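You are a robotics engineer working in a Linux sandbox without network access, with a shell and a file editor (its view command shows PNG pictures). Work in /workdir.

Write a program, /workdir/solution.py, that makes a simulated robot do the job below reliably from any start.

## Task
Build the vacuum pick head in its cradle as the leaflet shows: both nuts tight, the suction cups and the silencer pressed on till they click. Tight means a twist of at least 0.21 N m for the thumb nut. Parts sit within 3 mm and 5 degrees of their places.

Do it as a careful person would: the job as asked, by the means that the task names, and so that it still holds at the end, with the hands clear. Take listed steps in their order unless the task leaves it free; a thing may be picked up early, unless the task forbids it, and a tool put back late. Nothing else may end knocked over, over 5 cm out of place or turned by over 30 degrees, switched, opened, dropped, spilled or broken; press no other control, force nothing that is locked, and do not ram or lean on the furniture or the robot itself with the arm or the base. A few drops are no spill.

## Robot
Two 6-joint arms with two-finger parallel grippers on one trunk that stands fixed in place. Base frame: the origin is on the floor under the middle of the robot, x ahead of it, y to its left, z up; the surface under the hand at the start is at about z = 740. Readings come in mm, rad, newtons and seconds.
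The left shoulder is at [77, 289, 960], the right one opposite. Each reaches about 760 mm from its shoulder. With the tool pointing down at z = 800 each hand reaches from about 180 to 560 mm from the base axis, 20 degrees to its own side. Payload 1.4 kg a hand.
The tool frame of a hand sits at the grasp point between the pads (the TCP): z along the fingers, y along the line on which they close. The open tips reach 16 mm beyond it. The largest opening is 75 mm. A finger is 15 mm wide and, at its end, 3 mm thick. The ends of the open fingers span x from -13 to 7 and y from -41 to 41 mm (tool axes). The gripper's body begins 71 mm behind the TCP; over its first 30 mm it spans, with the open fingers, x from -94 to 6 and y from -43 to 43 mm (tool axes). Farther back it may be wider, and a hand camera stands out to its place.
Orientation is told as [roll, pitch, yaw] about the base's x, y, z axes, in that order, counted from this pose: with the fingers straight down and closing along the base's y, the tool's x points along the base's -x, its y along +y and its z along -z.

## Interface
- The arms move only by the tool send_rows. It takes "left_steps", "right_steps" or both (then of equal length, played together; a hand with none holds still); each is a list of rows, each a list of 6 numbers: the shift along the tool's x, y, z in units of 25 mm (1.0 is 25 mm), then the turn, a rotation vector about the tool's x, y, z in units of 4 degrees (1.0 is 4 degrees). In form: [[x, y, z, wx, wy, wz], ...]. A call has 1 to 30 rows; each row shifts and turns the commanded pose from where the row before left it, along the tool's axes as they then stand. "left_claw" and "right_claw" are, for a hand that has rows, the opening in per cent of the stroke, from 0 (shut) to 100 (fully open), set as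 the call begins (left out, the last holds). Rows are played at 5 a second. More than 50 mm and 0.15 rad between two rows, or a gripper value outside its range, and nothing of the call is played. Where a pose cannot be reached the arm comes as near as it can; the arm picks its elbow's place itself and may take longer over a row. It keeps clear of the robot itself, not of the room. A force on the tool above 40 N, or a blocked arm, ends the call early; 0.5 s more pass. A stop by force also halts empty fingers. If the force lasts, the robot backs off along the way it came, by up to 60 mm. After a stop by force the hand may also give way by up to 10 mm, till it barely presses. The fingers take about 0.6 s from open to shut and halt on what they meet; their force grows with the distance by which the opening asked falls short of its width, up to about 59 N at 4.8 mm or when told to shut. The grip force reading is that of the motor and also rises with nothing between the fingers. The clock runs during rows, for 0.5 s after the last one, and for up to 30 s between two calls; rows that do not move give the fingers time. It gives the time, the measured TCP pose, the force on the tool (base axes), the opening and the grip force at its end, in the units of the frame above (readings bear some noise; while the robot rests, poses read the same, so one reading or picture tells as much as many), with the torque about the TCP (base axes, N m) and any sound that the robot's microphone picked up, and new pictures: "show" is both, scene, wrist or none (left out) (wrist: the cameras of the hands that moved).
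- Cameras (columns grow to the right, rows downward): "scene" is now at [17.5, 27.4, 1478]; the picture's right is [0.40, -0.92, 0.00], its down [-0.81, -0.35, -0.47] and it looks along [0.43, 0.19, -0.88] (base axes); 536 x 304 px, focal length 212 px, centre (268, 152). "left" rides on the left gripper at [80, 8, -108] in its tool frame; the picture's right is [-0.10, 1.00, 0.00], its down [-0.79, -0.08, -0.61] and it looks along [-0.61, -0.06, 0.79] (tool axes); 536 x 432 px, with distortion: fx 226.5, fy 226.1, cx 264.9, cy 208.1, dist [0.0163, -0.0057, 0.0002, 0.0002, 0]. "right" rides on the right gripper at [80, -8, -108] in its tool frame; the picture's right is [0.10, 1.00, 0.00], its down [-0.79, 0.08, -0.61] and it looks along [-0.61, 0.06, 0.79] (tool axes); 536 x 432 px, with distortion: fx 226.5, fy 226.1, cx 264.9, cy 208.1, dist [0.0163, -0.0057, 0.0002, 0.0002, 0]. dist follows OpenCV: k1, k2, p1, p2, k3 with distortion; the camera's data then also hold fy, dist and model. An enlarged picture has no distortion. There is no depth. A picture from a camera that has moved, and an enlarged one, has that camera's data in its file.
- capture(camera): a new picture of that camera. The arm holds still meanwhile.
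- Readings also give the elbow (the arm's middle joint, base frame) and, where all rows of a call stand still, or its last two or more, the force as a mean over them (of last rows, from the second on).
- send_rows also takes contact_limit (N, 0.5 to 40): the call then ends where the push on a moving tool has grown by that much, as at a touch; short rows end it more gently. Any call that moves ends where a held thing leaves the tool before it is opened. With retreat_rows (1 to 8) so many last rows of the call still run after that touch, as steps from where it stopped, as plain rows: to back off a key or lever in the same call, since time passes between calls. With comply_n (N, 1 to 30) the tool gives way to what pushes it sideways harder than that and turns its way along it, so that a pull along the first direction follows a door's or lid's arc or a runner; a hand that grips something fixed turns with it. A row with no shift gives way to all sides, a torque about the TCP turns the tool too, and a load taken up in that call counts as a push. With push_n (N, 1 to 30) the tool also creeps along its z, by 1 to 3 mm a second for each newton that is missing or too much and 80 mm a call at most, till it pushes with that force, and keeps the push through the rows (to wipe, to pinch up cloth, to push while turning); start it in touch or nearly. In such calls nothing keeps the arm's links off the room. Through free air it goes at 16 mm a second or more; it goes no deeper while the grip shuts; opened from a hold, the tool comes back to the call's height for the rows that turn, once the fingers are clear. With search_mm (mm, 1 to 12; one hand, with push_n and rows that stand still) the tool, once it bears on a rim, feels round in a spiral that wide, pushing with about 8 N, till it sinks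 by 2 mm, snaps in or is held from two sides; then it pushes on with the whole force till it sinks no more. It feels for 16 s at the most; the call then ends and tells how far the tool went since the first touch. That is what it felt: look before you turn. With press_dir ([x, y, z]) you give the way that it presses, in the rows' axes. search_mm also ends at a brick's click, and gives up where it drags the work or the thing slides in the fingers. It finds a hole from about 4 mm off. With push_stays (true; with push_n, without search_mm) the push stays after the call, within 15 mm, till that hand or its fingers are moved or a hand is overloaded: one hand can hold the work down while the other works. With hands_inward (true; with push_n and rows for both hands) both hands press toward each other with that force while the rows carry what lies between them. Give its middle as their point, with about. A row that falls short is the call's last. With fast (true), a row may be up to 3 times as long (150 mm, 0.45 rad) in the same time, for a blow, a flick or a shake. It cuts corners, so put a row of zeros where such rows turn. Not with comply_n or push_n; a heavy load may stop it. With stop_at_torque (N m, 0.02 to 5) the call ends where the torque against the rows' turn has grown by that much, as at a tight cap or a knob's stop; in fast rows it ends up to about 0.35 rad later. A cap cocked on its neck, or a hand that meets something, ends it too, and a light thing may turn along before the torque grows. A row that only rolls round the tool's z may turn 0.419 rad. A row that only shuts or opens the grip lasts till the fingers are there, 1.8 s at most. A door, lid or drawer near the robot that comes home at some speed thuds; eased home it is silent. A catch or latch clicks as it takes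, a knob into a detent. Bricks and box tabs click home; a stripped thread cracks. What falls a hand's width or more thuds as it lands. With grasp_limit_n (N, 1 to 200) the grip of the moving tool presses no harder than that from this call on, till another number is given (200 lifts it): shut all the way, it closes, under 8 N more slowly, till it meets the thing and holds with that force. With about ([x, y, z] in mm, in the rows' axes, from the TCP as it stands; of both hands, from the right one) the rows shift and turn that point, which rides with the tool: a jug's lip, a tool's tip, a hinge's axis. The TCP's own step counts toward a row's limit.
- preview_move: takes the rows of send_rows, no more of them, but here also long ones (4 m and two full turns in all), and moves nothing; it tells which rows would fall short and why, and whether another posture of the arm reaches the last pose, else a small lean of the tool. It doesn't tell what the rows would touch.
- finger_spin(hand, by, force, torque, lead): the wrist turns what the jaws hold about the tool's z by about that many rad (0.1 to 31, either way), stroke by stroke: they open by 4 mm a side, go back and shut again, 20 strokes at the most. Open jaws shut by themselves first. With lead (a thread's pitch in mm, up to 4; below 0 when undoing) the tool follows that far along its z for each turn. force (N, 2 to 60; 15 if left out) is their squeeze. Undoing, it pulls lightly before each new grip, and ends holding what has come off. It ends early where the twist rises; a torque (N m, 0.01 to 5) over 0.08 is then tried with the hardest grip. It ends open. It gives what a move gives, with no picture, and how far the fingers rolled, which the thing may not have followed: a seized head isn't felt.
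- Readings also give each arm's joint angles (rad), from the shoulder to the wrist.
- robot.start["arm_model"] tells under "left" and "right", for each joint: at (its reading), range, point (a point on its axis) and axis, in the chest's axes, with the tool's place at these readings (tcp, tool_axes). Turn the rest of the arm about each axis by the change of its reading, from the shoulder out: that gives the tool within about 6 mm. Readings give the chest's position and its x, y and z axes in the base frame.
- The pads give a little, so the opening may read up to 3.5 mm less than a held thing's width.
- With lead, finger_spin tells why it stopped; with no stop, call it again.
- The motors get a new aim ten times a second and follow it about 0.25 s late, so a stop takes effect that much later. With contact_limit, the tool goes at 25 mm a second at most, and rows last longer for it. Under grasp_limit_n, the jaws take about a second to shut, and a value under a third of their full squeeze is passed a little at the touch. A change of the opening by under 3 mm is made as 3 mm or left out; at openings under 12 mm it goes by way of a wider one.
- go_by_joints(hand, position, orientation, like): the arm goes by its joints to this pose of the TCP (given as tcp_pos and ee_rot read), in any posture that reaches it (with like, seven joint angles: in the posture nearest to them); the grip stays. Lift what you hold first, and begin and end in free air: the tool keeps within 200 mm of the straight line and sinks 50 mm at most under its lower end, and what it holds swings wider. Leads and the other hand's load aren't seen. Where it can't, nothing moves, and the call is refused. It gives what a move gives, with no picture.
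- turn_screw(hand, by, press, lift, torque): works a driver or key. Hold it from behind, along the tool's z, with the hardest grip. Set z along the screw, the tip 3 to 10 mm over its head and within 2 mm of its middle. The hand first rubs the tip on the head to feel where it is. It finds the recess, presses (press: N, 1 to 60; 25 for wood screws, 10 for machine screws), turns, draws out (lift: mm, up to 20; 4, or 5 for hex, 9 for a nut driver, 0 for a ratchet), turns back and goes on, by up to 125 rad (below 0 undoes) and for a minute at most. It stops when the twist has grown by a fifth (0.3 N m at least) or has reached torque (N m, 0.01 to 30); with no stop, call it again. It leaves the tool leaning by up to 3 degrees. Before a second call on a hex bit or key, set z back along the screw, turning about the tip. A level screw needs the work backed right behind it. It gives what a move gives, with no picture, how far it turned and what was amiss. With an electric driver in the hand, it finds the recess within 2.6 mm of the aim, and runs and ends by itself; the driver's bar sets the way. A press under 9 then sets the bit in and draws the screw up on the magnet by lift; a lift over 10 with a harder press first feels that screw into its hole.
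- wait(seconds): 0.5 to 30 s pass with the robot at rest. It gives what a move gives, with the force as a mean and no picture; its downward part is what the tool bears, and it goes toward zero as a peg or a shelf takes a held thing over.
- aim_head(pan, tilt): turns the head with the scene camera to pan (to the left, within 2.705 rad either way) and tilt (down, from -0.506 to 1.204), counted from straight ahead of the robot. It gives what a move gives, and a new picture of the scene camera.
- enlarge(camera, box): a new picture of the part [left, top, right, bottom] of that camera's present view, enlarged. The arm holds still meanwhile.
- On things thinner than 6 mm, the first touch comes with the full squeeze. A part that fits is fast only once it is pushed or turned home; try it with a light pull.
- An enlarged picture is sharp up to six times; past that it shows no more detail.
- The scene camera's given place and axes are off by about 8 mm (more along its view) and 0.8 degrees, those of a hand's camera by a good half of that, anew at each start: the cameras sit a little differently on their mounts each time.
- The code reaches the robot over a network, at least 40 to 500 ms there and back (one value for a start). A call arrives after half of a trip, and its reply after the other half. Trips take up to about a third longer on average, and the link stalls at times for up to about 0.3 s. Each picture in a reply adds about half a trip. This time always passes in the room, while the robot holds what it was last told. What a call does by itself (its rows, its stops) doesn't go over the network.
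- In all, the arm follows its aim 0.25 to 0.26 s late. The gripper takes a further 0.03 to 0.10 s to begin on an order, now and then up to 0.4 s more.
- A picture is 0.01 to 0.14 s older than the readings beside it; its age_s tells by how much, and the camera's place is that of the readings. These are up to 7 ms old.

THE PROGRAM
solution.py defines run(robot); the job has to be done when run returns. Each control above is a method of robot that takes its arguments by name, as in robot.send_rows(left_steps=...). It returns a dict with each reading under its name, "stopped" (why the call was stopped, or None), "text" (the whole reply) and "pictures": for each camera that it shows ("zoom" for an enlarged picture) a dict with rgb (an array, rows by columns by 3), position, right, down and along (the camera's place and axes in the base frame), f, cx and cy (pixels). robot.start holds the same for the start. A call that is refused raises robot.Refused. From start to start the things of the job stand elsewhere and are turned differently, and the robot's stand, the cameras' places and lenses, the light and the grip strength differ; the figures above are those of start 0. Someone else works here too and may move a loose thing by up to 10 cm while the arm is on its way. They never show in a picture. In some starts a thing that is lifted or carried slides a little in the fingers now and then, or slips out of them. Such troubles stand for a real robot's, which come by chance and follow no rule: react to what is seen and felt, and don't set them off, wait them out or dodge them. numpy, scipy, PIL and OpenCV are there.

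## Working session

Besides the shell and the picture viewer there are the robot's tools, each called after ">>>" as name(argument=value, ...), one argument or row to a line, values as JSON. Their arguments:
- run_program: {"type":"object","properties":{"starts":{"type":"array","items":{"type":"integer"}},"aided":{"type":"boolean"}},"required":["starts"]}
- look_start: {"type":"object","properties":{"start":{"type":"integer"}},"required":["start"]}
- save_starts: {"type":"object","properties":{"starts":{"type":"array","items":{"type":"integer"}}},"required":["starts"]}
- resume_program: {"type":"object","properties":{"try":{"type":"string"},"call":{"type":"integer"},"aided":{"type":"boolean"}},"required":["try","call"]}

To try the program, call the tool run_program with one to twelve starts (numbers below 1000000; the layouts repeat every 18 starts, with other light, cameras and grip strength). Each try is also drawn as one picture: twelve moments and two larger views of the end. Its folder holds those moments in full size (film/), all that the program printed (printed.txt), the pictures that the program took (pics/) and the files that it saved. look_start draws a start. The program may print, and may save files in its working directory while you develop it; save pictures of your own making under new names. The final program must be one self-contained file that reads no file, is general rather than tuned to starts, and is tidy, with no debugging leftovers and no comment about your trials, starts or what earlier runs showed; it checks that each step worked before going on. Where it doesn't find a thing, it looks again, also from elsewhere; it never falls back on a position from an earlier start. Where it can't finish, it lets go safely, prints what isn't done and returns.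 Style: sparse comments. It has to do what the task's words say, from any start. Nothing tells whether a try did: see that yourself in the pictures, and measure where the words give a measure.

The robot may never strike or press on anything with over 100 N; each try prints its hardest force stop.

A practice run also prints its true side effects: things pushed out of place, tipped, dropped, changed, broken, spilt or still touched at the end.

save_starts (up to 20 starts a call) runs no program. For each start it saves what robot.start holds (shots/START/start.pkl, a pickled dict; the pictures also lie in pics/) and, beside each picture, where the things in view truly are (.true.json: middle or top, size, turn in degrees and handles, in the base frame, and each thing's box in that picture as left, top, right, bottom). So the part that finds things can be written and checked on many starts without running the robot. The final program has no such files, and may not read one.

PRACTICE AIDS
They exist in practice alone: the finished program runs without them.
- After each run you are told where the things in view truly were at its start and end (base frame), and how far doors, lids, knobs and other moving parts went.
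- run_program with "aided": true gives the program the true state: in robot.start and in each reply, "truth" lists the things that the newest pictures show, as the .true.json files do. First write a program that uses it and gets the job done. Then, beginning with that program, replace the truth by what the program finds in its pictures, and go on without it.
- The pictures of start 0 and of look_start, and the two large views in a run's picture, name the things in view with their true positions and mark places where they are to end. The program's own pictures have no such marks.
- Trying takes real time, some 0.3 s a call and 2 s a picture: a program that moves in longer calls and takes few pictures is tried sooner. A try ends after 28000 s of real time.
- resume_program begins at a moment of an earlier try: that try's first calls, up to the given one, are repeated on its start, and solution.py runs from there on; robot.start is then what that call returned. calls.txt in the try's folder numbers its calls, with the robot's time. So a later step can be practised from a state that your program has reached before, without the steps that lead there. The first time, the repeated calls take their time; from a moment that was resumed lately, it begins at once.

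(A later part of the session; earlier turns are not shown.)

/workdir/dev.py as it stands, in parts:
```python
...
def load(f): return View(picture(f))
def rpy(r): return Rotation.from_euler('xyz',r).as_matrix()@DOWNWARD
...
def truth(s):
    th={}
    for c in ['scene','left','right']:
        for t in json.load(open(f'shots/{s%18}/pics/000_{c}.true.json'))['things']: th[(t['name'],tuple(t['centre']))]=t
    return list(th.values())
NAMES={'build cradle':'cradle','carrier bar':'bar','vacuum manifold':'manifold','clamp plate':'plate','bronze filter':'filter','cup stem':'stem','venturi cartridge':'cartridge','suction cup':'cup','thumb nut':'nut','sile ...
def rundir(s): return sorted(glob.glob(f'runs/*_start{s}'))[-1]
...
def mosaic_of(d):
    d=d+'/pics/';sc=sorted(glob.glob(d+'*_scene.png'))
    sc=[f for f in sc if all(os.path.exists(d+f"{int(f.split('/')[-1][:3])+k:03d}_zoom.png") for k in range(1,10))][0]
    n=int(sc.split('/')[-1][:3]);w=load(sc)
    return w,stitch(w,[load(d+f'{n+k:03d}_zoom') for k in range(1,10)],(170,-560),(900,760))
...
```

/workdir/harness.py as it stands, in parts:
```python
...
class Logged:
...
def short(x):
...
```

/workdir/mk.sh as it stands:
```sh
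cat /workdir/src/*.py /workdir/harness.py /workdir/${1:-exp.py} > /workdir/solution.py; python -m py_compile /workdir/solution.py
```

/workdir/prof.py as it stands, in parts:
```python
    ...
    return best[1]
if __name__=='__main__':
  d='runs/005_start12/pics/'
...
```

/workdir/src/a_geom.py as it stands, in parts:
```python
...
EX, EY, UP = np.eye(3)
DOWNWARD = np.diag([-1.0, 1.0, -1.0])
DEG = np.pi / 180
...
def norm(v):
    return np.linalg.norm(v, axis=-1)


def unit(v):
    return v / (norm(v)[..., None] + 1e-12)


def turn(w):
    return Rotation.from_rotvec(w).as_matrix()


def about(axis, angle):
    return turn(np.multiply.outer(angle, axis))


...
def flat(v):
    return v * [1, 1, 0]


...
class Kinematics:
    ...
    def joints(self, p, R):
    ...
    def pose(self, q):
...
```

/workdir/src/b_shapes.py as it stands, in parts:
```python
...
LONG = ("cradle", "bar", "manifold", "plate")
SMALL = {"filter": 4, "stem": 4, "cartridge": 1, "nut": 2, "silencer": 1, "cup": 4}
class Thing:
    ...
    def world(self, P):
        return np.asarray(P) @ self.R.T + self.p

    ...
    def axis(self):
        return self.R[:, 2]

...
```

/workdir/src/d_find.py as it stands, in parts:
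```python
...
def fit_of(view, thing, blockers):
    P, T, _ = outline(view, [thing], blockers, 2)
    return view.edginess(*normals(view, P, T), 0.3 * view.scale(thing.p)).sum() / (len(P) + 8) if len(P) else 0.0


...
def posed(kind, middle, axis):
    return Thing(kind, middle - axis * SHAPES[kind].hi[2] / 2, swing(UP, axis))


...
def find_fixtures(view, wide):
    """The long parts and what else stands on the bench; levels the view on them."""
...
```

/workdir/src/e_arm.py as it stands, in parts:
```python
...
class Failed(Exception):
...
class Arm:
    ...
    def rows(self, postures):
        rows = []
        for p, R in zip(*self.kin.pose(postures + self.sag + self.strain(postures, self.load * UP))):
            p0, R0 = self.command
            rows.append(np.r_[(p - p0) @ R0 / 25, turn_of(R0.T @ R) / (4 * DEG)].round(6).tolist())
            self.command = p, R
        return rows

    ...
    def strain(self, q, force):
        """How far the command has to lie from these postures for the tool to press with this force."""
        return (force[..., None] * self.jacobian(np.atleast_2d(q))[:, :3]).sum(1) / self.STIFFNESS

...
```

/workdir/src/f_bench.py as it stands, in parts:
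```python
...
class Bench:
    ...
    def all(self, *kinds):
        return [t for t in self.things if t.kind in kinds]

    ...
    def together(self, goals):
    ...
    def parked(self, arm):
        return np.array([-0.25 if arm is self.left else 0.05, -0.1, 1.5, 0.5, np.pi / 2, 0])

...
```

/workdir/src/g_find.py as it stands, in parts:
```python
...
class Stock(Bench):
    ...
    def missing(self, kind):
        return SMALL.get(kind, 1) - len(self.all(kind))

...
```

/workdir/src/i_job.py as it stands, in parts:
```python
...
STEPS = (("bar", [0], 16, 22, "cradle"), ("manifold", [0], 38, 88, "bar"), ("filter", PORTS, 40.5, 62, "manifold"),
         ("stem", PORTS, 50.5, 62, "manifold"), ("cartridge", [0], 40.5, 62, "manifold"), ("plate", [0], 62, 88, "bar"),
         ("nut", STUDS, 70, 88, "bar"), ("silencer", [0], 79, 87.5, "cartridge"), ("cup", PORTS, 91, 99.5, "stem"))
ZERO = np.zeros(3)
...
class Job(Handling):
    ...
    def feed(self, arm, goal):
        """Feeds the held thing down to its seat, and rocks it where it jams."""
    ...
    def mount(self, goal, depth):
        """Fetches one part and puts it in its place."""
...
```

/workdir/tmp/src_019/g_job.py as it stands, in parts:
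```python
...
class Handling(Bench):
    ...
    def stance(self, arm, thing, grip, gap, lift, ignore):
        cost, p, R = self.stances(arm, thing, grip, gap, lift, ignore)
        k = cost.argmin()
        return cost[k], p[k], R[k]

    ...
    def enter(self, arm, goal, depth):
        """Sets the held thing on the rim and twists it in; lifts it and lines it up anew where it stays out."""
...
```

```bash
cd /workdir && export OMP_NUM_THREADS=1 && grep -l "map{" t*.py; cat t22.py; python -c "
from dev import *
for t in truth(7): print(t)
s=pickle.load(open('shots/7/start.pkl','rb'));print(s.keys())
"
```

```text
t12.py
t13.py
t14.py
t15.py
t16.py
from dev import *
for d in sorted(glob.glob('runs/009*')+glob.glob('runs/010*')+glob.glob('runs/012*'))[int(sys.argv[1])::2]:
    s=int(d.split('start')[1]);w,v=mosaic_of(d);t0=time.time();B=find_fixtures(v,w);T={NAMES[t['name']]:np.array(t['centre']) for t in truth(s)}
    print(s%18,len(B),' '.join(f"{t.kind[:3]} {fit_of(v,t,B):.2f}"+(str((t.p-T[t.kind])[:2].round().astype(int).tolist()) if t.kind in T else '') for t in B[1:]),round(time.time()-t0))
{'name': 'build cradle', 'centre': [325.0, 232.0, 764.0], 'size': [300.0, 90.0, 36.0], 'yaw': 174.0, 'tilt': 0, 'foot_top_z': [746.0, 782.0], 'box': [416, -1, 545, 219]}
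{'name': 'carrier bar', 'centre': [350.0, 455.0, 782.0], 'size': [270.0, 50.0, 72.0], 'yaw': 0.0, 'tilt': 0, 'foot_top_z': [746.0, 818.0]}
{'name': 'vacuum manifold', 'centre': [350.0, 530.0, 758.0], 'size': [270.0, 44.0, 24.0], 'yaw': 0.0, 'tilt': 0, 'foot_top_z': [746.0, 770.0]}
{'name': 'clamp plate', 'centre': [350.0, 605.0, 759.0], 'size': [270.0, 44.0, 8.0], 'yaw': 0.0, 'tilt': 0, 'foot_top_z': [755.0, 763.0]}
{'name': 'bronze filter', 'centre': [241.0, -105.0, 751.0], 'size': [14.0, 14.0, 10.0], 'yaw': -103.0, 'tilt': 0, 'foot_top_z': [746.0, 756.0], 'box': [262, 44, 274, 59]}
{'name': 'cup stem', 'centre': [452.0, 345.0, 770.0], 'size': [14.0, 14.0, 49.0], 'yaw': -63.0, 'tilt': 0, 'foot_top_z': [746.0, 795.0], 'box': [508, 195, 541, 215]}
{'name': 'bronze filter', 'centre': [375.0, 53.0, 751.0], 'size': [14.0, 14.0, 10.0], 'yaw': -46.0, 'tilt': 0, 'foot_top_z': [746.0, 756.0], 'box': [361, 153, 372, 163]}
{'name': 'cup stem', 'centre': [425.0, 16.0, 770.0], 'size': [14.0, 14.0, 49.0], 'yaw': 151.0, 'tilt': 0, 'foot_top_z': [746.0, 795.0], 'box': [332, 181, 346, 201]}
{'name': 'bronze filter', 'centre': [289.0, 0.0, 751.0], 'size': [14.0, 14.0, 10.0], 'yaw': -3.0, 'tilt': 0, 'foot_top_z': [746.0, 756.0], 'box': [339, 91, 352, 103]}
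{'name': 'cup stem', 'centre': [541.0, 234.0, 761.0], 'size': [14.0, 14.0, 49.0], 'yaw': -107.0, 'tilt': 48, 'foot_top_z': [738.0, 784.0], 'box': [429, 227, 438, 252]}
{'name': 'bronze filter', 'centre': [351.0, -47.0, 751.0], 'size': [14.0, 14.0, 10.0], 'yaw': 85.0, 'tilt': 0, 'foot_top_z': [746.0, 756.0], 'box': [300, 136, 309, 147]}
{'name': 'cup stem', 'centre': [432.0, -102.0, 770.0], 'size': [14.0, 14.0, 49.0], 'yaw': 40.0, 'tilt': 0, 'foot_top_z': [746.0, 795.0], 'box': [262, 184, 271, 204]}
{'name': 'venturi cartridge', 'centre': [546.0, -146.0, 749.0], 'size': [18.0, 18.0, 47.0], 'yaw': 90.0, 'tilt': 90, 'foot_top_z': [738.0, 760.0], 'box': [238, 225, 247, 247]}
{'name': 'suction cup', 'centre': [228.0, 71.0, 758.0], 'size': [20.0, 20.0, 24.0], 'yaw': 63.0, 'tilt': 0, 'foot_top_z': [746.0, 770.0], 'box': [408, 30, 436, 52]}
{'name': 'suction cup', 'centre': [223.0, -149.0, 758.0], 'size': [20.0, 20.0, 24.0], 'yaw': -65.0, 'tilt': 0, 'foot_top_z': [746.0, 770.0], 'box': [219, 18, 238, 42]}
{'name': 'suction cup', 'centre': [291.0, -68.0, 758.0], 'size': [20.0, 20.0, 24.0], 'yaw': -17.0, 'tilt': 0, 'foot_top_z': [746.0, 770.0], 'box': [288, 90, 305, 109]}
dict_keys(['stopped', 'text', 't', 'left_tcp_pos', 'left_ee_rot', 'left_force', 'left_moment', 'left_finger_gap', 'left_grip_force', 'left_joint angles', 'left_elbow', 'right_tcp_pos', 'right_ee_rot', 'right_force', 'right_moment', 'right_finger_gap', 'right_grip_force', 'right_joint angles', 'right_elbow', 'chest position', 'chest axes', 'head pan, tilt', 'pictures', 'arm_model'])
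```

```bash
cd /workdir && grep -h "map{" t*.py | head; cat t27.py | head -40
```

```text
    print(s%18,txt,np.diff([t0,t1,t2,time.time()]).round(),flush=True);v.blurred={};pickle.dump((w,v,B),open(f'tmp/map{s}.pkl','wb'))
    w,v,B=pickle.load(open(f'tmp/map{s}.pkl','rb'));t=[t for t in B if t.kind=='cartridge'][0];u=v.project(t.middle).astype(int)
    w,v,B=pickle.load(open(f'tmp/map{s}.pkl','rb'));B=[t for t in B if t.kind!='stem'];t0=time.time()
    w,v,B=pickle.load(open(f'tmp/map{s}.pkl','rb'));B=[t for t in B if t.kind!='stem']
    LOG=pickle.load(open(rundir(s)+'/log.pkl','rb'));w,v,B=pickle.load(open(f'tmp/map{s}.pkl','rb'));B=[t for t in B if t.kind!='stem']
from dev import *
np.set_printoptions(precision=1)
for s in (0,2,7,9):
    d=f'runs/019_start{s}';L,S=runlog(d)
    for n,l in enumerate(L):
        if l and isinstance(l[2],dict) and (l[2].get('stopped') or 'heard' in l[2].get('text','')):print('  ',n,l[2].get('stopped'),l[2].get('heard'),l[2]['left_tcp_pos'])
    for nm,n,_ in S:
        if nm!='look':continue
        b,(arm,t),k=snapat(d,nm,n);
        ns=[x[1] for x in S if x[0]=='sight' and x[1]>n][:3];a2=snapat(d,'sight',ns[-1])[1][0]
        exp=GRIPS[t.kind];pin=a2.grip[0]+a2.grip[1]@(UP*exp[0])-UP*exp[1]
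        # true camera height from the locate picture
        b.robot.n=n-1;v=arm.picture();z0=v.p.copy()
        T=[]
        for x in L[n-1][2]['truth']:
            if x['name'] in NAMES and not x.get('tilt'):T.append(Thing(NAMES[x['name']],np.r_[x['centre'][:2],x['foot_top_z'][0]],about(UP,x['yaw']*DEG)))
        off=np.median([min((m.p-x.p for m in b.all(x.kind)),key=norm) for x in T if b.all(x.kind)],0)*[1,1,0]
        for x in T:x.p+=off
        H=hand_parts(*arm.pose(),arm.gap);p0=H[2].p.copy();f=Freedom([v]+H,p0,[9]*3+[.05]*3)
        for r in(5,3,2):m=refine([v],T,H,[f]+[on_plane(x,.3,.005) for x in T],r,5)
        print(s,t.kind,'pinch err',pin,'hand true-est',H[2].p-p0,'sd',np.sqrt(np.diag(f.doubt))[:3],round(m,2),len(T))
    print('mount',arm.mount[0],arm.lens[0])
```

```bash
cd /workdir && export OMP_NUM_THREADS=1 && cat > t30.py <<'E'
from dev import *
for d in sorted(glob.glob('runs/009*')+glob.glob('runs/010*'))[int(sys.argv[1])::2]:
    s=int(d.split('start')[1]);w,v=mosaic_of(d);t0=time.time();B=find_fixtures(v,w);T={NAMES[t['name']]:np.array(t['centre']) for t in truth(s)}
    print(s%18,len(B),' '.join(f"{t.kind[:3]} {fit_of(v,t,B):.2f}"+(str((t.p-T[t.kind])[:2].round().astype(int).tolist()) if t.kind in T else '') for t in B[1:]),round(time.time()-t0),len(truth(s)),[(NAMES[t['name']],t['centre'],t['yaw'],t['tilt']) for t in truth(s) if t['tilt']>3])
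    pickle.dump([(t.kind,t.p,t.R) for t in B],open(f'tmp/fix{s%18}.pkl','wb'))
E
(python t30.py 0 > tmp/o0 & python t30.py 1 > tmp/o1; wait); sort -n tmp/o0 tmp/o1; sed -n 1,12p t15.py
```

```text
0 9 pla 0.65[-2, 3] cra 0.70[-4, 4] man 0.74[-3, 3] bar 0.70[-3, 3] rac 0.72 mat 0.76 lea 0.76 bas 0.51 22 16 []
1 9 pla 0.68[-1, -5] cra 0.67[-1, -6] man 0.77[-1, -5] bar 0.68[-1, -5] rac 0.69 mat 0.74 lea 0.78 bas 0.62 20 16 []
2 9 pla 0.66[-5, 7] cra 0.64[-6, 7] man 0.76[-5, 7] bar 0.71[-6, 7] rac 0.72 mat 0.72 lea 0.75 bas 0.62 21 16 []
3 9 pla 0.68[23, -1] cra 0.60[19, -2] man 0.75[22, -1] bar 0.72[21, 0] rac 0.71 mat 0.73 lea 0.78 bas 0.60 18 16 []
4 9 pla 0.65[4, -14] cra 0.64[3, -15] man 0.75[4, -15] bar 0.70[3, -15] rac 0.74 mat 0.76 lea 0.74 bas 0.58 24 16 [('stem', [323.0, -237.0, 746.0], 179.0, 94)]
5 9 pla 0.66[3, -4] cra 0.70[2, -4] man 0.77[3, -4] bar 0.71[2, -5] rac 0.72 mat 0.77 lea 0.77 bas 0.56 20 16 [('cartridge', [699.0, -146.0, 749.0], -87.0, 90)]
6 9 pla 0.66[0, 14] cra 0.62[6, 14] man 0.75[1, 14] bar 0.69[2, 14] rac 0.64 mat 0.75 lea 0.76 bas 0.64 21 16 []
7 9 pla 0.67[-2, 9] cra 0.64[4, 10] man 0.75[-1, 9] bar 0.70[1, 9] rac 0.69 mat 0.44 lea 0.75 bas 0.61 21 16 [('stem', [541.0, 234.0, 761.0], -107.0, 48), ('cartridge', [546.0, -146.0, 749.0], 90.0, 90)]
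8 9 pla 0.65[-6, -13] cra 0.62[-6, -14] man 0.76[-6, -14] bar 0.70[-6, -14] rac 0.71 mat 0.75 lea 0.76 bas 0.63 24 16 [('stem', [594.0, 129.0, 758.0], 125.0, 58)]
9 9 pla 0.65[1, -1] cra 0.68[1, -2] man 0.77[0, -1] bar 0.71[1, -2] rac 0.70 mat 0.57 lea 0.75 bas 0.68 22 16 []
10 9 pla 0.67[-3, -8] cra 0.65[1, -9] man 0.72[-2, -8] bar 0.70[-2, -8] rac 0.68 mat 0.74 lea 0.74 bas 0.53 21 16 [('filter', [395.0, -211.0, 747.0], 178.0, 90), ('stem', [589.0, 55.0, 752.0], -99.0, 77)]
11 9 pla 0.63[3, -3] cra 0.62[-1, -2] man 0.75[2, -3] bar 0.70[1, -3] rac 0.66 mat 0.72 lea 0.75 bas 0.55 18 16 []
12 9 pla 0.69[-9, 10] cra 0.62[-5, 10] man 0.75[-9, 11] bar 0.70[-8, 10] rac 0.71 mat 0.74 lea 0.79 bas 0.57 24 16 [('cartridge', [327.0, -289.0, 749.0], 0.0, 90)]
13 9 pla 0.63[17, -6] cra 0.59[15, -7] man 0.68[14, -11] bar 0.68[16, -6] rac 0.67 mat 0.77 lea 0.77 bas 0.60 21 16 [('cartridge', [643.0, -219.0, 749.0], 91.0, 90)]
14 9 pla 0.64[14, -7] cra 0.63[9, -8] man 0.73[13, -7] bar 0.69[12, -8] rac 0.70 mat 0.60 lea 0.77 bas 0.65 24 16 []
15 9 pla 0.66[-1, 0] cra 0.67[3, 0] man 0.76[-1, 0] bar 0.70[0, 0] rac 0.71 mat 0.68 lea 0.76 bas 0.67 23 16 [('stem', [486.0, -66.0, 759.0], 47.0, 56), ('stem', [498.0, -222.0, 746.0], 129.0, 94)]
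16 9 pla 0.67[-8, 4] cra 0.70[-8, 5] man 0.75[-9, 4] bar 0.73[-9, 4] rac 0.74 mat 0.64 lea 0.77 bas 0.53 25 16 []
17 9 pla 0.63[8, 0] cra 0.68[4, 0] man 0.75[7, 0] bar 0.71[6, 0] rac 0.75 mat 0.53 lea 0.73 bas 0.65 24 16 [('stem', [316.0, -284.0, 746.0], 179.0, 94)]
from dev import *
ims=[]
for s in (22,28,31,35):
    w,v,B=pickle.load(open(f'tmp/map{s}.pkl','rb'));B=[t for t in B if t.kind!='stem']
    top,m=without_background(v,B,((180,-420),(780,700)));im=np.clip((top.rgb-128.)*3+128,0,255).astype(np.uint8);im[m,0]=200
    ims.append(cv2.resize(im[100:-100,100:-100],None,fx=.55,fy=.55,interpolation=cv2.INTER_AREA))
grid(ims,2)
```

```bash
cd /workdir && export OMP_NUM_THREADS=1 && cat > fake.py <<'E'
from dev import *
import __main__
def layout(s):
    B=[Thing(*x) for x in pickle.load(open(f'tmp/fix{s}.pkl','rb'))];T=truth(s)
    off=flat([b for b in B if b.kind=='cradle'][0].p-np.array([t['centre'] for t in T if t['name']=='build cradle'][0]))
    lea=[b for b in B if b.kind=='leaflet'][0]
    for k in('View','Thing','Shape'):setattr(__main__,k,globals()[k])
    M=pickle.load(open(f'tmp/map{s+18}.pkl','rb'))[2];o2=flat([b for b in B if b.kind=='cradle'][0].p-[b for b in M if b.kind=='cradle'][0].p)
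    for t in T:
        k=NAMES[t['name']]
        if k in LONG:continue
        c=np.array(t['centre'])+off
        if t['tilt']<5:B.append(Thing(k,np.r_[c[:2],t['foot_top_z'][0]]));continue
        m=[x for x in M if x.kind==k and norm(x.middle+o2-c)<15 and x.axis[2]<.9]
        d=unit(flat(m[0].axis)) if m else lea.R[:,1] if t['tilt']<85 else about(UP,(t['yaw']+90)*DEG)@EX
        B.append(posed(k,c,d*np.sin(t['tilt']*DEG)+UP*np.cos(t['tilt']*DEG)))
    B+=[Thing(x.kind,x.p+o2,x.R) for x in M if x.kind in('nut','silencer')]
    B+=[Thing(x.kind,x.p+o2,x.R) for x in M if x.kind=='cup' and all(norm(b.p-x.p-o2)>15 for b in B if b.kind=='cup')]
    return B
class Fake:
    class Refused(Exception):pass
    def __init__(s,n):
        s.start=pickle.load(open(f'shots/{n}/start.pkl','rb'));s.r=dict(s.start);s.t=0;s.job=None;s.n=0
        s.pose={a:(np.array(s.r[a+'_tcp_pos']),rpy(s.r[a+'_ee_rot'])) for a in('left','right')}
    def send_rows(s,**k):
        for a in('left','right'):
            if a+'_steps' not in k:continue
            p,R=s.pose[a];rows=np.array(k[a+'_steps']);assert 0<len(rows)<=30;f=3 if k.get('fast') else 1
            if not np.isfinite(rows).all() or norm(rows[:,:3]).max()*25>50*f or norm(rows[:,3:]).max()*4*DEG>.15*f:print('   REFUSED',norm(rows[:,:3]).max()*25,norm(rows[:,3:]).max()*4*DEG,[x.name for x in traceback.extract_stack()][-6:-1]);raise s.Refused('long')
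            for r in rows:p,R=p+R@r[:3]*25,R@turn(r[3:]*4*DEG)
            s.pose[a]=p,R;arm=getattr(s.job,a);q=arm.kin.joints(p,R);p,R=arm.kin.pose(q-arm.strain(q,arm.load*UP)[0])
            s.r[a+'_tcp_pos']=p;s.r[a+'_ee_rot']=Rotation.from_matrix(R@DOWNWARD).as_euler('xyz')
            if a+'_claw' in k:s.r[a+'_finger_gap']=k[a+'_claw']*.75 or s.width
            s.n+=bool(k.get('fast'));s.r[a+'_moment']=[0,0,.4*(s.n%12==11 or s.n%12==0)]
        s.t+=.2*len(rows)+.9;s.r.update(t=s.t,heard='snap');return dict(s.r)
class Blind(Job):
    def tick(s,n=1):s.robot.r.t+=n*1.5
    def locate(s,a):a.samples=[1];s.tick()
    def look(s,a,t):s.tick();return True
    def inspect(s,a):s.tick()
    def sight(s,a,g,f=0):s.tick()
    def check(s,a,t,g,r=0):s.tick();return ZERO
    def seated(s,a,t,g):t.p,t.R=g.p,g.R;return True
    def press(s,a,g,d):s.enter(a,g,d);s.feed(a,g)
    def pick(s,a,t,g):
        s.robot.r.width=g.width;OUT.append(f'{a.side[0].upper()}{g.pitch}({s.stance(a,t,g)[0]:.0f})');Job.pick(s,a,t,g)
    def put_down(s,a,pl):OUT.append(f'>{pl.p[:2].round().astype(int).tolist()}{"" if pl.upright else "ly"}({s.stance(a,pl,a.way,True)[0]:.0f})'.replace(' ',''));Job.put_down(s,a,pl)
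    def sweep(s,a,n):r=Job.sweep(s,a,n);OUT.append(f'sw{len(r[0])}');return r
    def recover(s):raise Failed('recover')
OUT=[]
def play(n):
    f=Fake(n);ROBOT[0]=r=Logged(f);f.job=b=Blind(r);b.things=layout(n);b.built=b.all('cradle');cr=b.built[0];b.together([b.parked(a) for a in b.arms]);t0=time.process_time();OUT.clear()
    for kind,places,z,rim,_ in STEPS:
        OUT.append('| '+kind[:3])
        for x in places:
            g=Thing(kind,cr.world([x,0,z]),cr.R)
            try:b.mount(g,rim-z)
            except Failed as e:
                OUT.append(f'!!{e} {short(b.last)}');t=b.last;t.p,t.R=g.p,g.R;b.built.append(t)
                for a in b.arms:a.held=None;a.load=0
                b.together([b.parked(a) for a in b.arms])
    print(n,{k:b.missing(k) for k in SMALL if b.missing(k)} or '',' '.join(OUT),f'sim {f.t:.0f} cpu {time.process_time()-t0:.0f}',flush=True);return b
if __name__=='__main__':
    _p=print
    def print(*a,**k):
        if not(a and str(a[0]).strip() in('stroke','torque')):_p(*a,**k)
    for n in sys.argv[1:]:play(int(n))
E
time python fake.py 0
```

```text
   stroke 0 [0.0,0.0,0.0] 0.0 30 [-2.7,-0.8,-1.8] [0.3,0.4,0.0] 828.4000000000027 
   stroke 1 [0.0,0.0,0.0] 0.0 30 [-2.3,-1.0,-1.8] [0.3,0.4,0.0] 842.1000000000026 
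   stroke 2 [0.0,0.0,0.0] 0.0 30 [-2.9,-0.9,-2.8] [0.3,0.4,0.0] 854.3000000000026 
   stroke 3 [0.0,0.0,0.0] 0.0 30 [-3.2,-1.4,-3.2] [0.3,0.4,0.0] 866.5000000000025 
   stroke 4 [0.0,0.0,0.0] 0.0 30 [-3.2,-1.4,-3.3] [0.3,0.4,0.0] 878.7000000000024 
   stroke 5 [0.0,0.0,0.0] 0.4 30 [-3.2,-1.4,-3.4] [0.3,0.4,0.0] 890.9000000000024 
   torque 0.01 0.018 0.4 
   stroke 0 [0.0,0.0,0.0] 0.0 30 [-2.9,-1.8,-4.2] [0.3,0.4,0.0] 980.0000000000025 
   stroke 1 [0.0,0.0,0.0] 0.0 30 [-3.3,-2.0,-5.8] [0.3,0.4,0.0] 995.9000000000025 
   stroke 2 [0.0,0.0,0.0] 0.0 30 [-3.7,-2.5,-8.2] [0.3,0.4,0.0] 1008.1000000000024 
   stroke 3 [0.0,0.0,0.0] 0.0 30 [-4.1,-2.8,-9.4] [0.3,0.4,0.0] 1020.3000000000023 
   stroke 4 [0.0,0.0,0.0] 0.0 30 [-4.2,-2.9,-9.8] [0.3,0.4,0.0] 1032.500000000002 
   stroke 5 [0.0,0.0,0.0] 0.4 30 [-4.1,-2.4,-9.8] [0.3,0.4,0.0] 1044.7000000000019 
   torque 0.01 0.018 0.4 
0  | bar L0(0) | man L0(0) | fil L10(1) L0(0) L10(0) L-10(2) | ste L0(0) L20(0) L20(0) L10(0) | car R20(0) >[266,124](0) L0(0) | pla L0(0) | nut L0(0) sw13 L0(0) sw13 | sil L20(0) | cup L0(0) L10(0) L10(0) L20(1) sim 1348 cpu 13
real	0m13.675s
user	0m13.277s
sys	0m0.128s
```

```bash
cd /workdir && export OMP_NUM_THREADS=1 && (python fake.py 1 2 3 4 5 6 7 8 9 2>&1 | grep -v "stroke\|torque" > tmp/o0 & python fake.py 10 11 12 13 14 15 16 17 2>&1 | grep -v "stroke\|torque" > tmp/o1; wait); cat tmp/o0 tmp/o1 | cut -c1-700
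```

```text
1  | bar L0(0) !!the bar would not go into its pockets bar[432.6,68.7,760.9]/1.3 | man L0(0) | fil R0(0) R0(0) R0(0) >[230,-128](0) L10(0) R0(0) >[230,-128](0) L10(0) | ste R-20(4) R0(0) R30(1) >[230,148](1) L0(0) R40(3) >[230,148](2) L0(0) | car R20(0) | pla L0(0) | nut R0(0) sw13 R0(0) >[230,-128](0) L20(1) sw9 | sil R20(0) | cup L10(0) R20(0) R-20(1) R0(0) >[230,-92](0) L20(1) sim 1637 cpu 28
2  | bar L0(0) !!the bar would not go into its pockets bar[410.5,254.7,766.8]/1.4 | man L0(0) | fil L0(0) L0(0) L10(0) L0(0) | ste L0(0) L0(0) L0(0) L20(1) | car R30(1) >[314,16](1) L0(0) | pla L0(0) | nut L0(0) sw13 L-10(1) sw13 | sil R0(0) >[266,4](0) L0(0) | cup L10(0) L0(0) L20(0) L10(0) sim 1453 cpu 17
3  | bar L10(0) !!the bar would not go into its pockets bar[483.9,100.6,760.4]/1.8 | man L10(0) | fil R-10(0) R0(0) >[242,-20](0) L0(0) R0(0) >[254,-44](0) L0(0) R0(0) >[254,-56](0) L0(0) | ste R-20(4) L-20(4) R40(2) >[338,40](2) L0(0) R30(1) >[338,40](1) L0(0) | car R30(1) >[338,40](1) L10(0) | pla L10(0) | nut R-10(0) sw9 R0(0) >[242,52](0) L0(0) sw13 | sil R0(0) >[242,52](0) L10(0) | cup L20(0) L20(0) L20(2) R0(0) >[242,-80](0) L0(0) sim 1768 cpu 31
4  | bar L0(0) !!the bar would not go into its pockets bar[417.9,183.8,763.2]/1.8 | man L0(0) | fil L0(0) L0(0) L-10(2) R0(0) >[278,64](0) L0(0) | ste L20(0) L-20(4) R20(1) >[278,64](0) L0(0) R-48(7) >[290,4](4) L0(0) | car L0(0) | pla L0(0) | nut R-10(0) sw9 !!out of the right arm's reach nut[421.7,66.7,816.0] L-10(1) sw13 | sil L20(2) | cup L20(0) L10(0) L10(0) L-20(3) sim 1468 cpu 14
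5  | bar L10(0) !!the bar would not go into its pockets bar[472.1,199.8,761.4]/2.0 | man L10(0) | fil L-10(3) L10(0) R0(0) >[254,-80](0) L0(0) R0(0) >[254,-68](0) L-10(0) | ste L0(0) L40(4) >[290,-32](2) L0(0) R44(2) >[290,28](2) L0(0) R52(4) >[290,28](3) L20(0) | car !!the cartridge cannot be taken from where it is cartridge[677.4,-151.4,749.0]/90.0 | pla L20(1) | nut L10(0) sw13 R0(0) >[230,4](0) L30(1) sw7 !!out of the left arm's reach nut[595.0,219.4,816.0] | sil R20(0) >[374,28](0) L0(0) | cup L20(0) L20(1) R30(1) >[374,4](1) L10(0) R10(0) >[242,4](0) L20(1) sim 1688 cpu 30
Traceback (most recent call last):
  File "/workdir/fake.py", line 67, in <module>
    for n in sys.argv[1:]:play(int(n))
                          ~~~~^^^^^^^^
  File "/workdir/fake.py", line 57, in play
    try:b.mount(g,rim-z)
        ~~~~~~~^^^^^^^^^
  File "/workdir/src/i_job.py", line 245, in mount
    arm = self.fetch(Thing(kind, goal.p + (depth - 3) * (kind == "filter") * UP, goal.R))
  File "/workdir/src/h_hand.py", line 219, in fetch
    self.search(goal.kind)
    ~~~~~~~~~~~^^^^^^^^^^^
  File "/workdir/src/g_find.py", line 83, in search
    view = self.overview()
  File "/workdir/src/g_find.py", line 19, in overview
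    tiles = [self.from_above(P + lattice([-95, 95], [-185, 185], [0]), 4) for P in lattice([285, 480, 675], [-225, 145, 515], [MAT])]
             ~~~~~~~~~~~~~~~^^^^^^^^^^^^^^^^^^^^^^^^^^^^^^^^^^^^^^^^^^^^^
  File "/workdir/src/f_bench.py", line 135, in from_above
    view = View(self.robot.enlarge(camera="scene", box=framing(self.head, P, margin))["pictures"]["zoom"])
                                                       ~~~~~~~^^^^^^^^^^^^^^^^^^^^^^
  File "/workdir/src/e_arm.py", line 263, in framing
    X = (np.reshape(P, (-1, 3)) - view.p) @ view.R
                                  ^^^^^^
AttributeError: 'NoneType' object has no attribute 'p'
10  | bar L0(0) !!the bar would not go into its pockets bar[387.6,194.7,764.6]/1.8 | man L0(0) | fil R-10(0) L-10(2) L-10(2) !!the filter cannot be taken from where it is filter[395.1,-224.9,747.0]/90.0 | ste L10(0) R-20(2) L20(1) L105(3) >[440,44]ly(1) R-48(4) >[338,-44](4) L0(0) | car R10(0) >[422,28](0) L0(0) | pla L0(0) | nut R0(0) sw13 L0(0) sw13 | sil L0(0) | cup L20(0) R-20(1) L-20(4) L20(3) sim 1508 cpu 28
11  | bar L0(0) !!the bar would not go into its pockets bar[491.1,165.6,766.7] | man L10(0) | fil R0(0) >[230,40](0) L-10(0) R20(0) >[290,52](0) L10(0) R0(1) >[230,-32](0) L-10(0) R0(0) >[230,-32](0) L-10(0) | ste L20(0) R44(3) >[290,64](2) L0(0) R40(2) >[290,64](2) L0(0) R44(4) >[290,64](2) L20(1) | car L0(0) | pla L10(0) | nut L0(0) sw13 L30(1) sw6 | sil R0(0) >[290,4](0) L0(0) | cup L20(2) R20(0) >[290,-32](0) L0(0) R20(0) >[266,16](0) L20(1) R0(0) >[242,-80](0) L20(1) sim 1847 cpu 40
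12  | bar L0(0) !!the bar would not go into its pockets bar[411.0,159.3,763.2]/1.7 | man L10(0) | fil L0(0) L10(0) L0(0) L-10(3) | ste L20(2) L10(0) L0(0) R30(1) >[266,196](1) L0(0) | car R-44(4) >[374,-68](2) L10(0) | pla L0(0) | nut R-10(0) sw12 R0(0) >[266,52](0) L0(0) sw13 | sil L10(0) | cup L20(1) L20(2) L0(0) L-20(4) sim 1513 cpu 15
13  | bar L0(0) !!the bar would not go into its pockets bar[480.5,142.1,760.9]/1.7 | man L20(1) | fil L10(0) R0(0) >[254,-8](0) L0(0) R0(0) >[242,-80](0) L0(0) R20(0) >[338,28](0) L0(0) | ste L-20(4) R40(2) >[338,28](2) L0(0) R20(0) >[338,28](0) L0(0) R20(0) >[338,28](0) L0(0) | car !!the cartridge cannot be taken from where it is cartridge[634.3,-226.2,749.0]/90.0 | pla L0(0) | nut L-10(1) sw10 R0(0) >[242,-56](0) L0(0) sw13 | sil R0(0) >[242,88](0) L0(0) | cup L20(1) L-20(3) L10(0) R0(0) >[254,-68](0) L0(0) sim 1720 cpu 28
Traceback (most recent call last):
  File "/workdir/fake.py", line 67, in <module>
    for n in sys.argv[1:]:play(int(n))
                          ~~~~^^^^^^^^
  File "/workdir/fake.py", line 57, in play
    try:b.mount(g,rim-z)
        ~~~~~~~^^^^^^^^^
  File "/workdir/src/i_job.py", line 245, in mount
    arm = self.fetch(Thing(kind, goal.p + (depth - 3) * (kind == "filter") * UP, goal.R))
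  File "/workdir/src/h_hand.py", line 219, in fetch
    self.search(goal.kind)
    ~~~~~~~~~~~^^^^^^^^^^^
  File "/workdir/src/g_find.py", line 83, in search
    view = self.overview()
  File "/workdir/src/g_find.py", line 19, in overview
    tiles = [self.from_above(P + lattice([-95, 95], [-185, 185], [0]), 4) for P in lattice([285, 480, 675], [-225, 145, 515], [MAT])]
             ~~~~~~~~~~~~~~~^^^^^^^^^^^^^^^^^^^^^^^^^^^^^^^^^^^^^^^^^^^^^
  File "/workdir/src/f_bench.py", line 135, in from_above
    view = View(self.robot.enlarge(camera="scene", box=framing(self.head, P, margin))["pictures"]["zoom"])
                                                       ~~~~~~~^^^^^^^^^^^^^^^^^^^^^^
  File "/workdir/src/e_arm.py", line 263, in framing
    X = (np.reshape(P, (-1, 3)) - view.p) @ view.R
                                  ^^^^^^
AttributeError: 'NoneType' object has no attribute 'p'
```

```bash
cd /workdir && sh mk.sh
```

```text
(no output)
```

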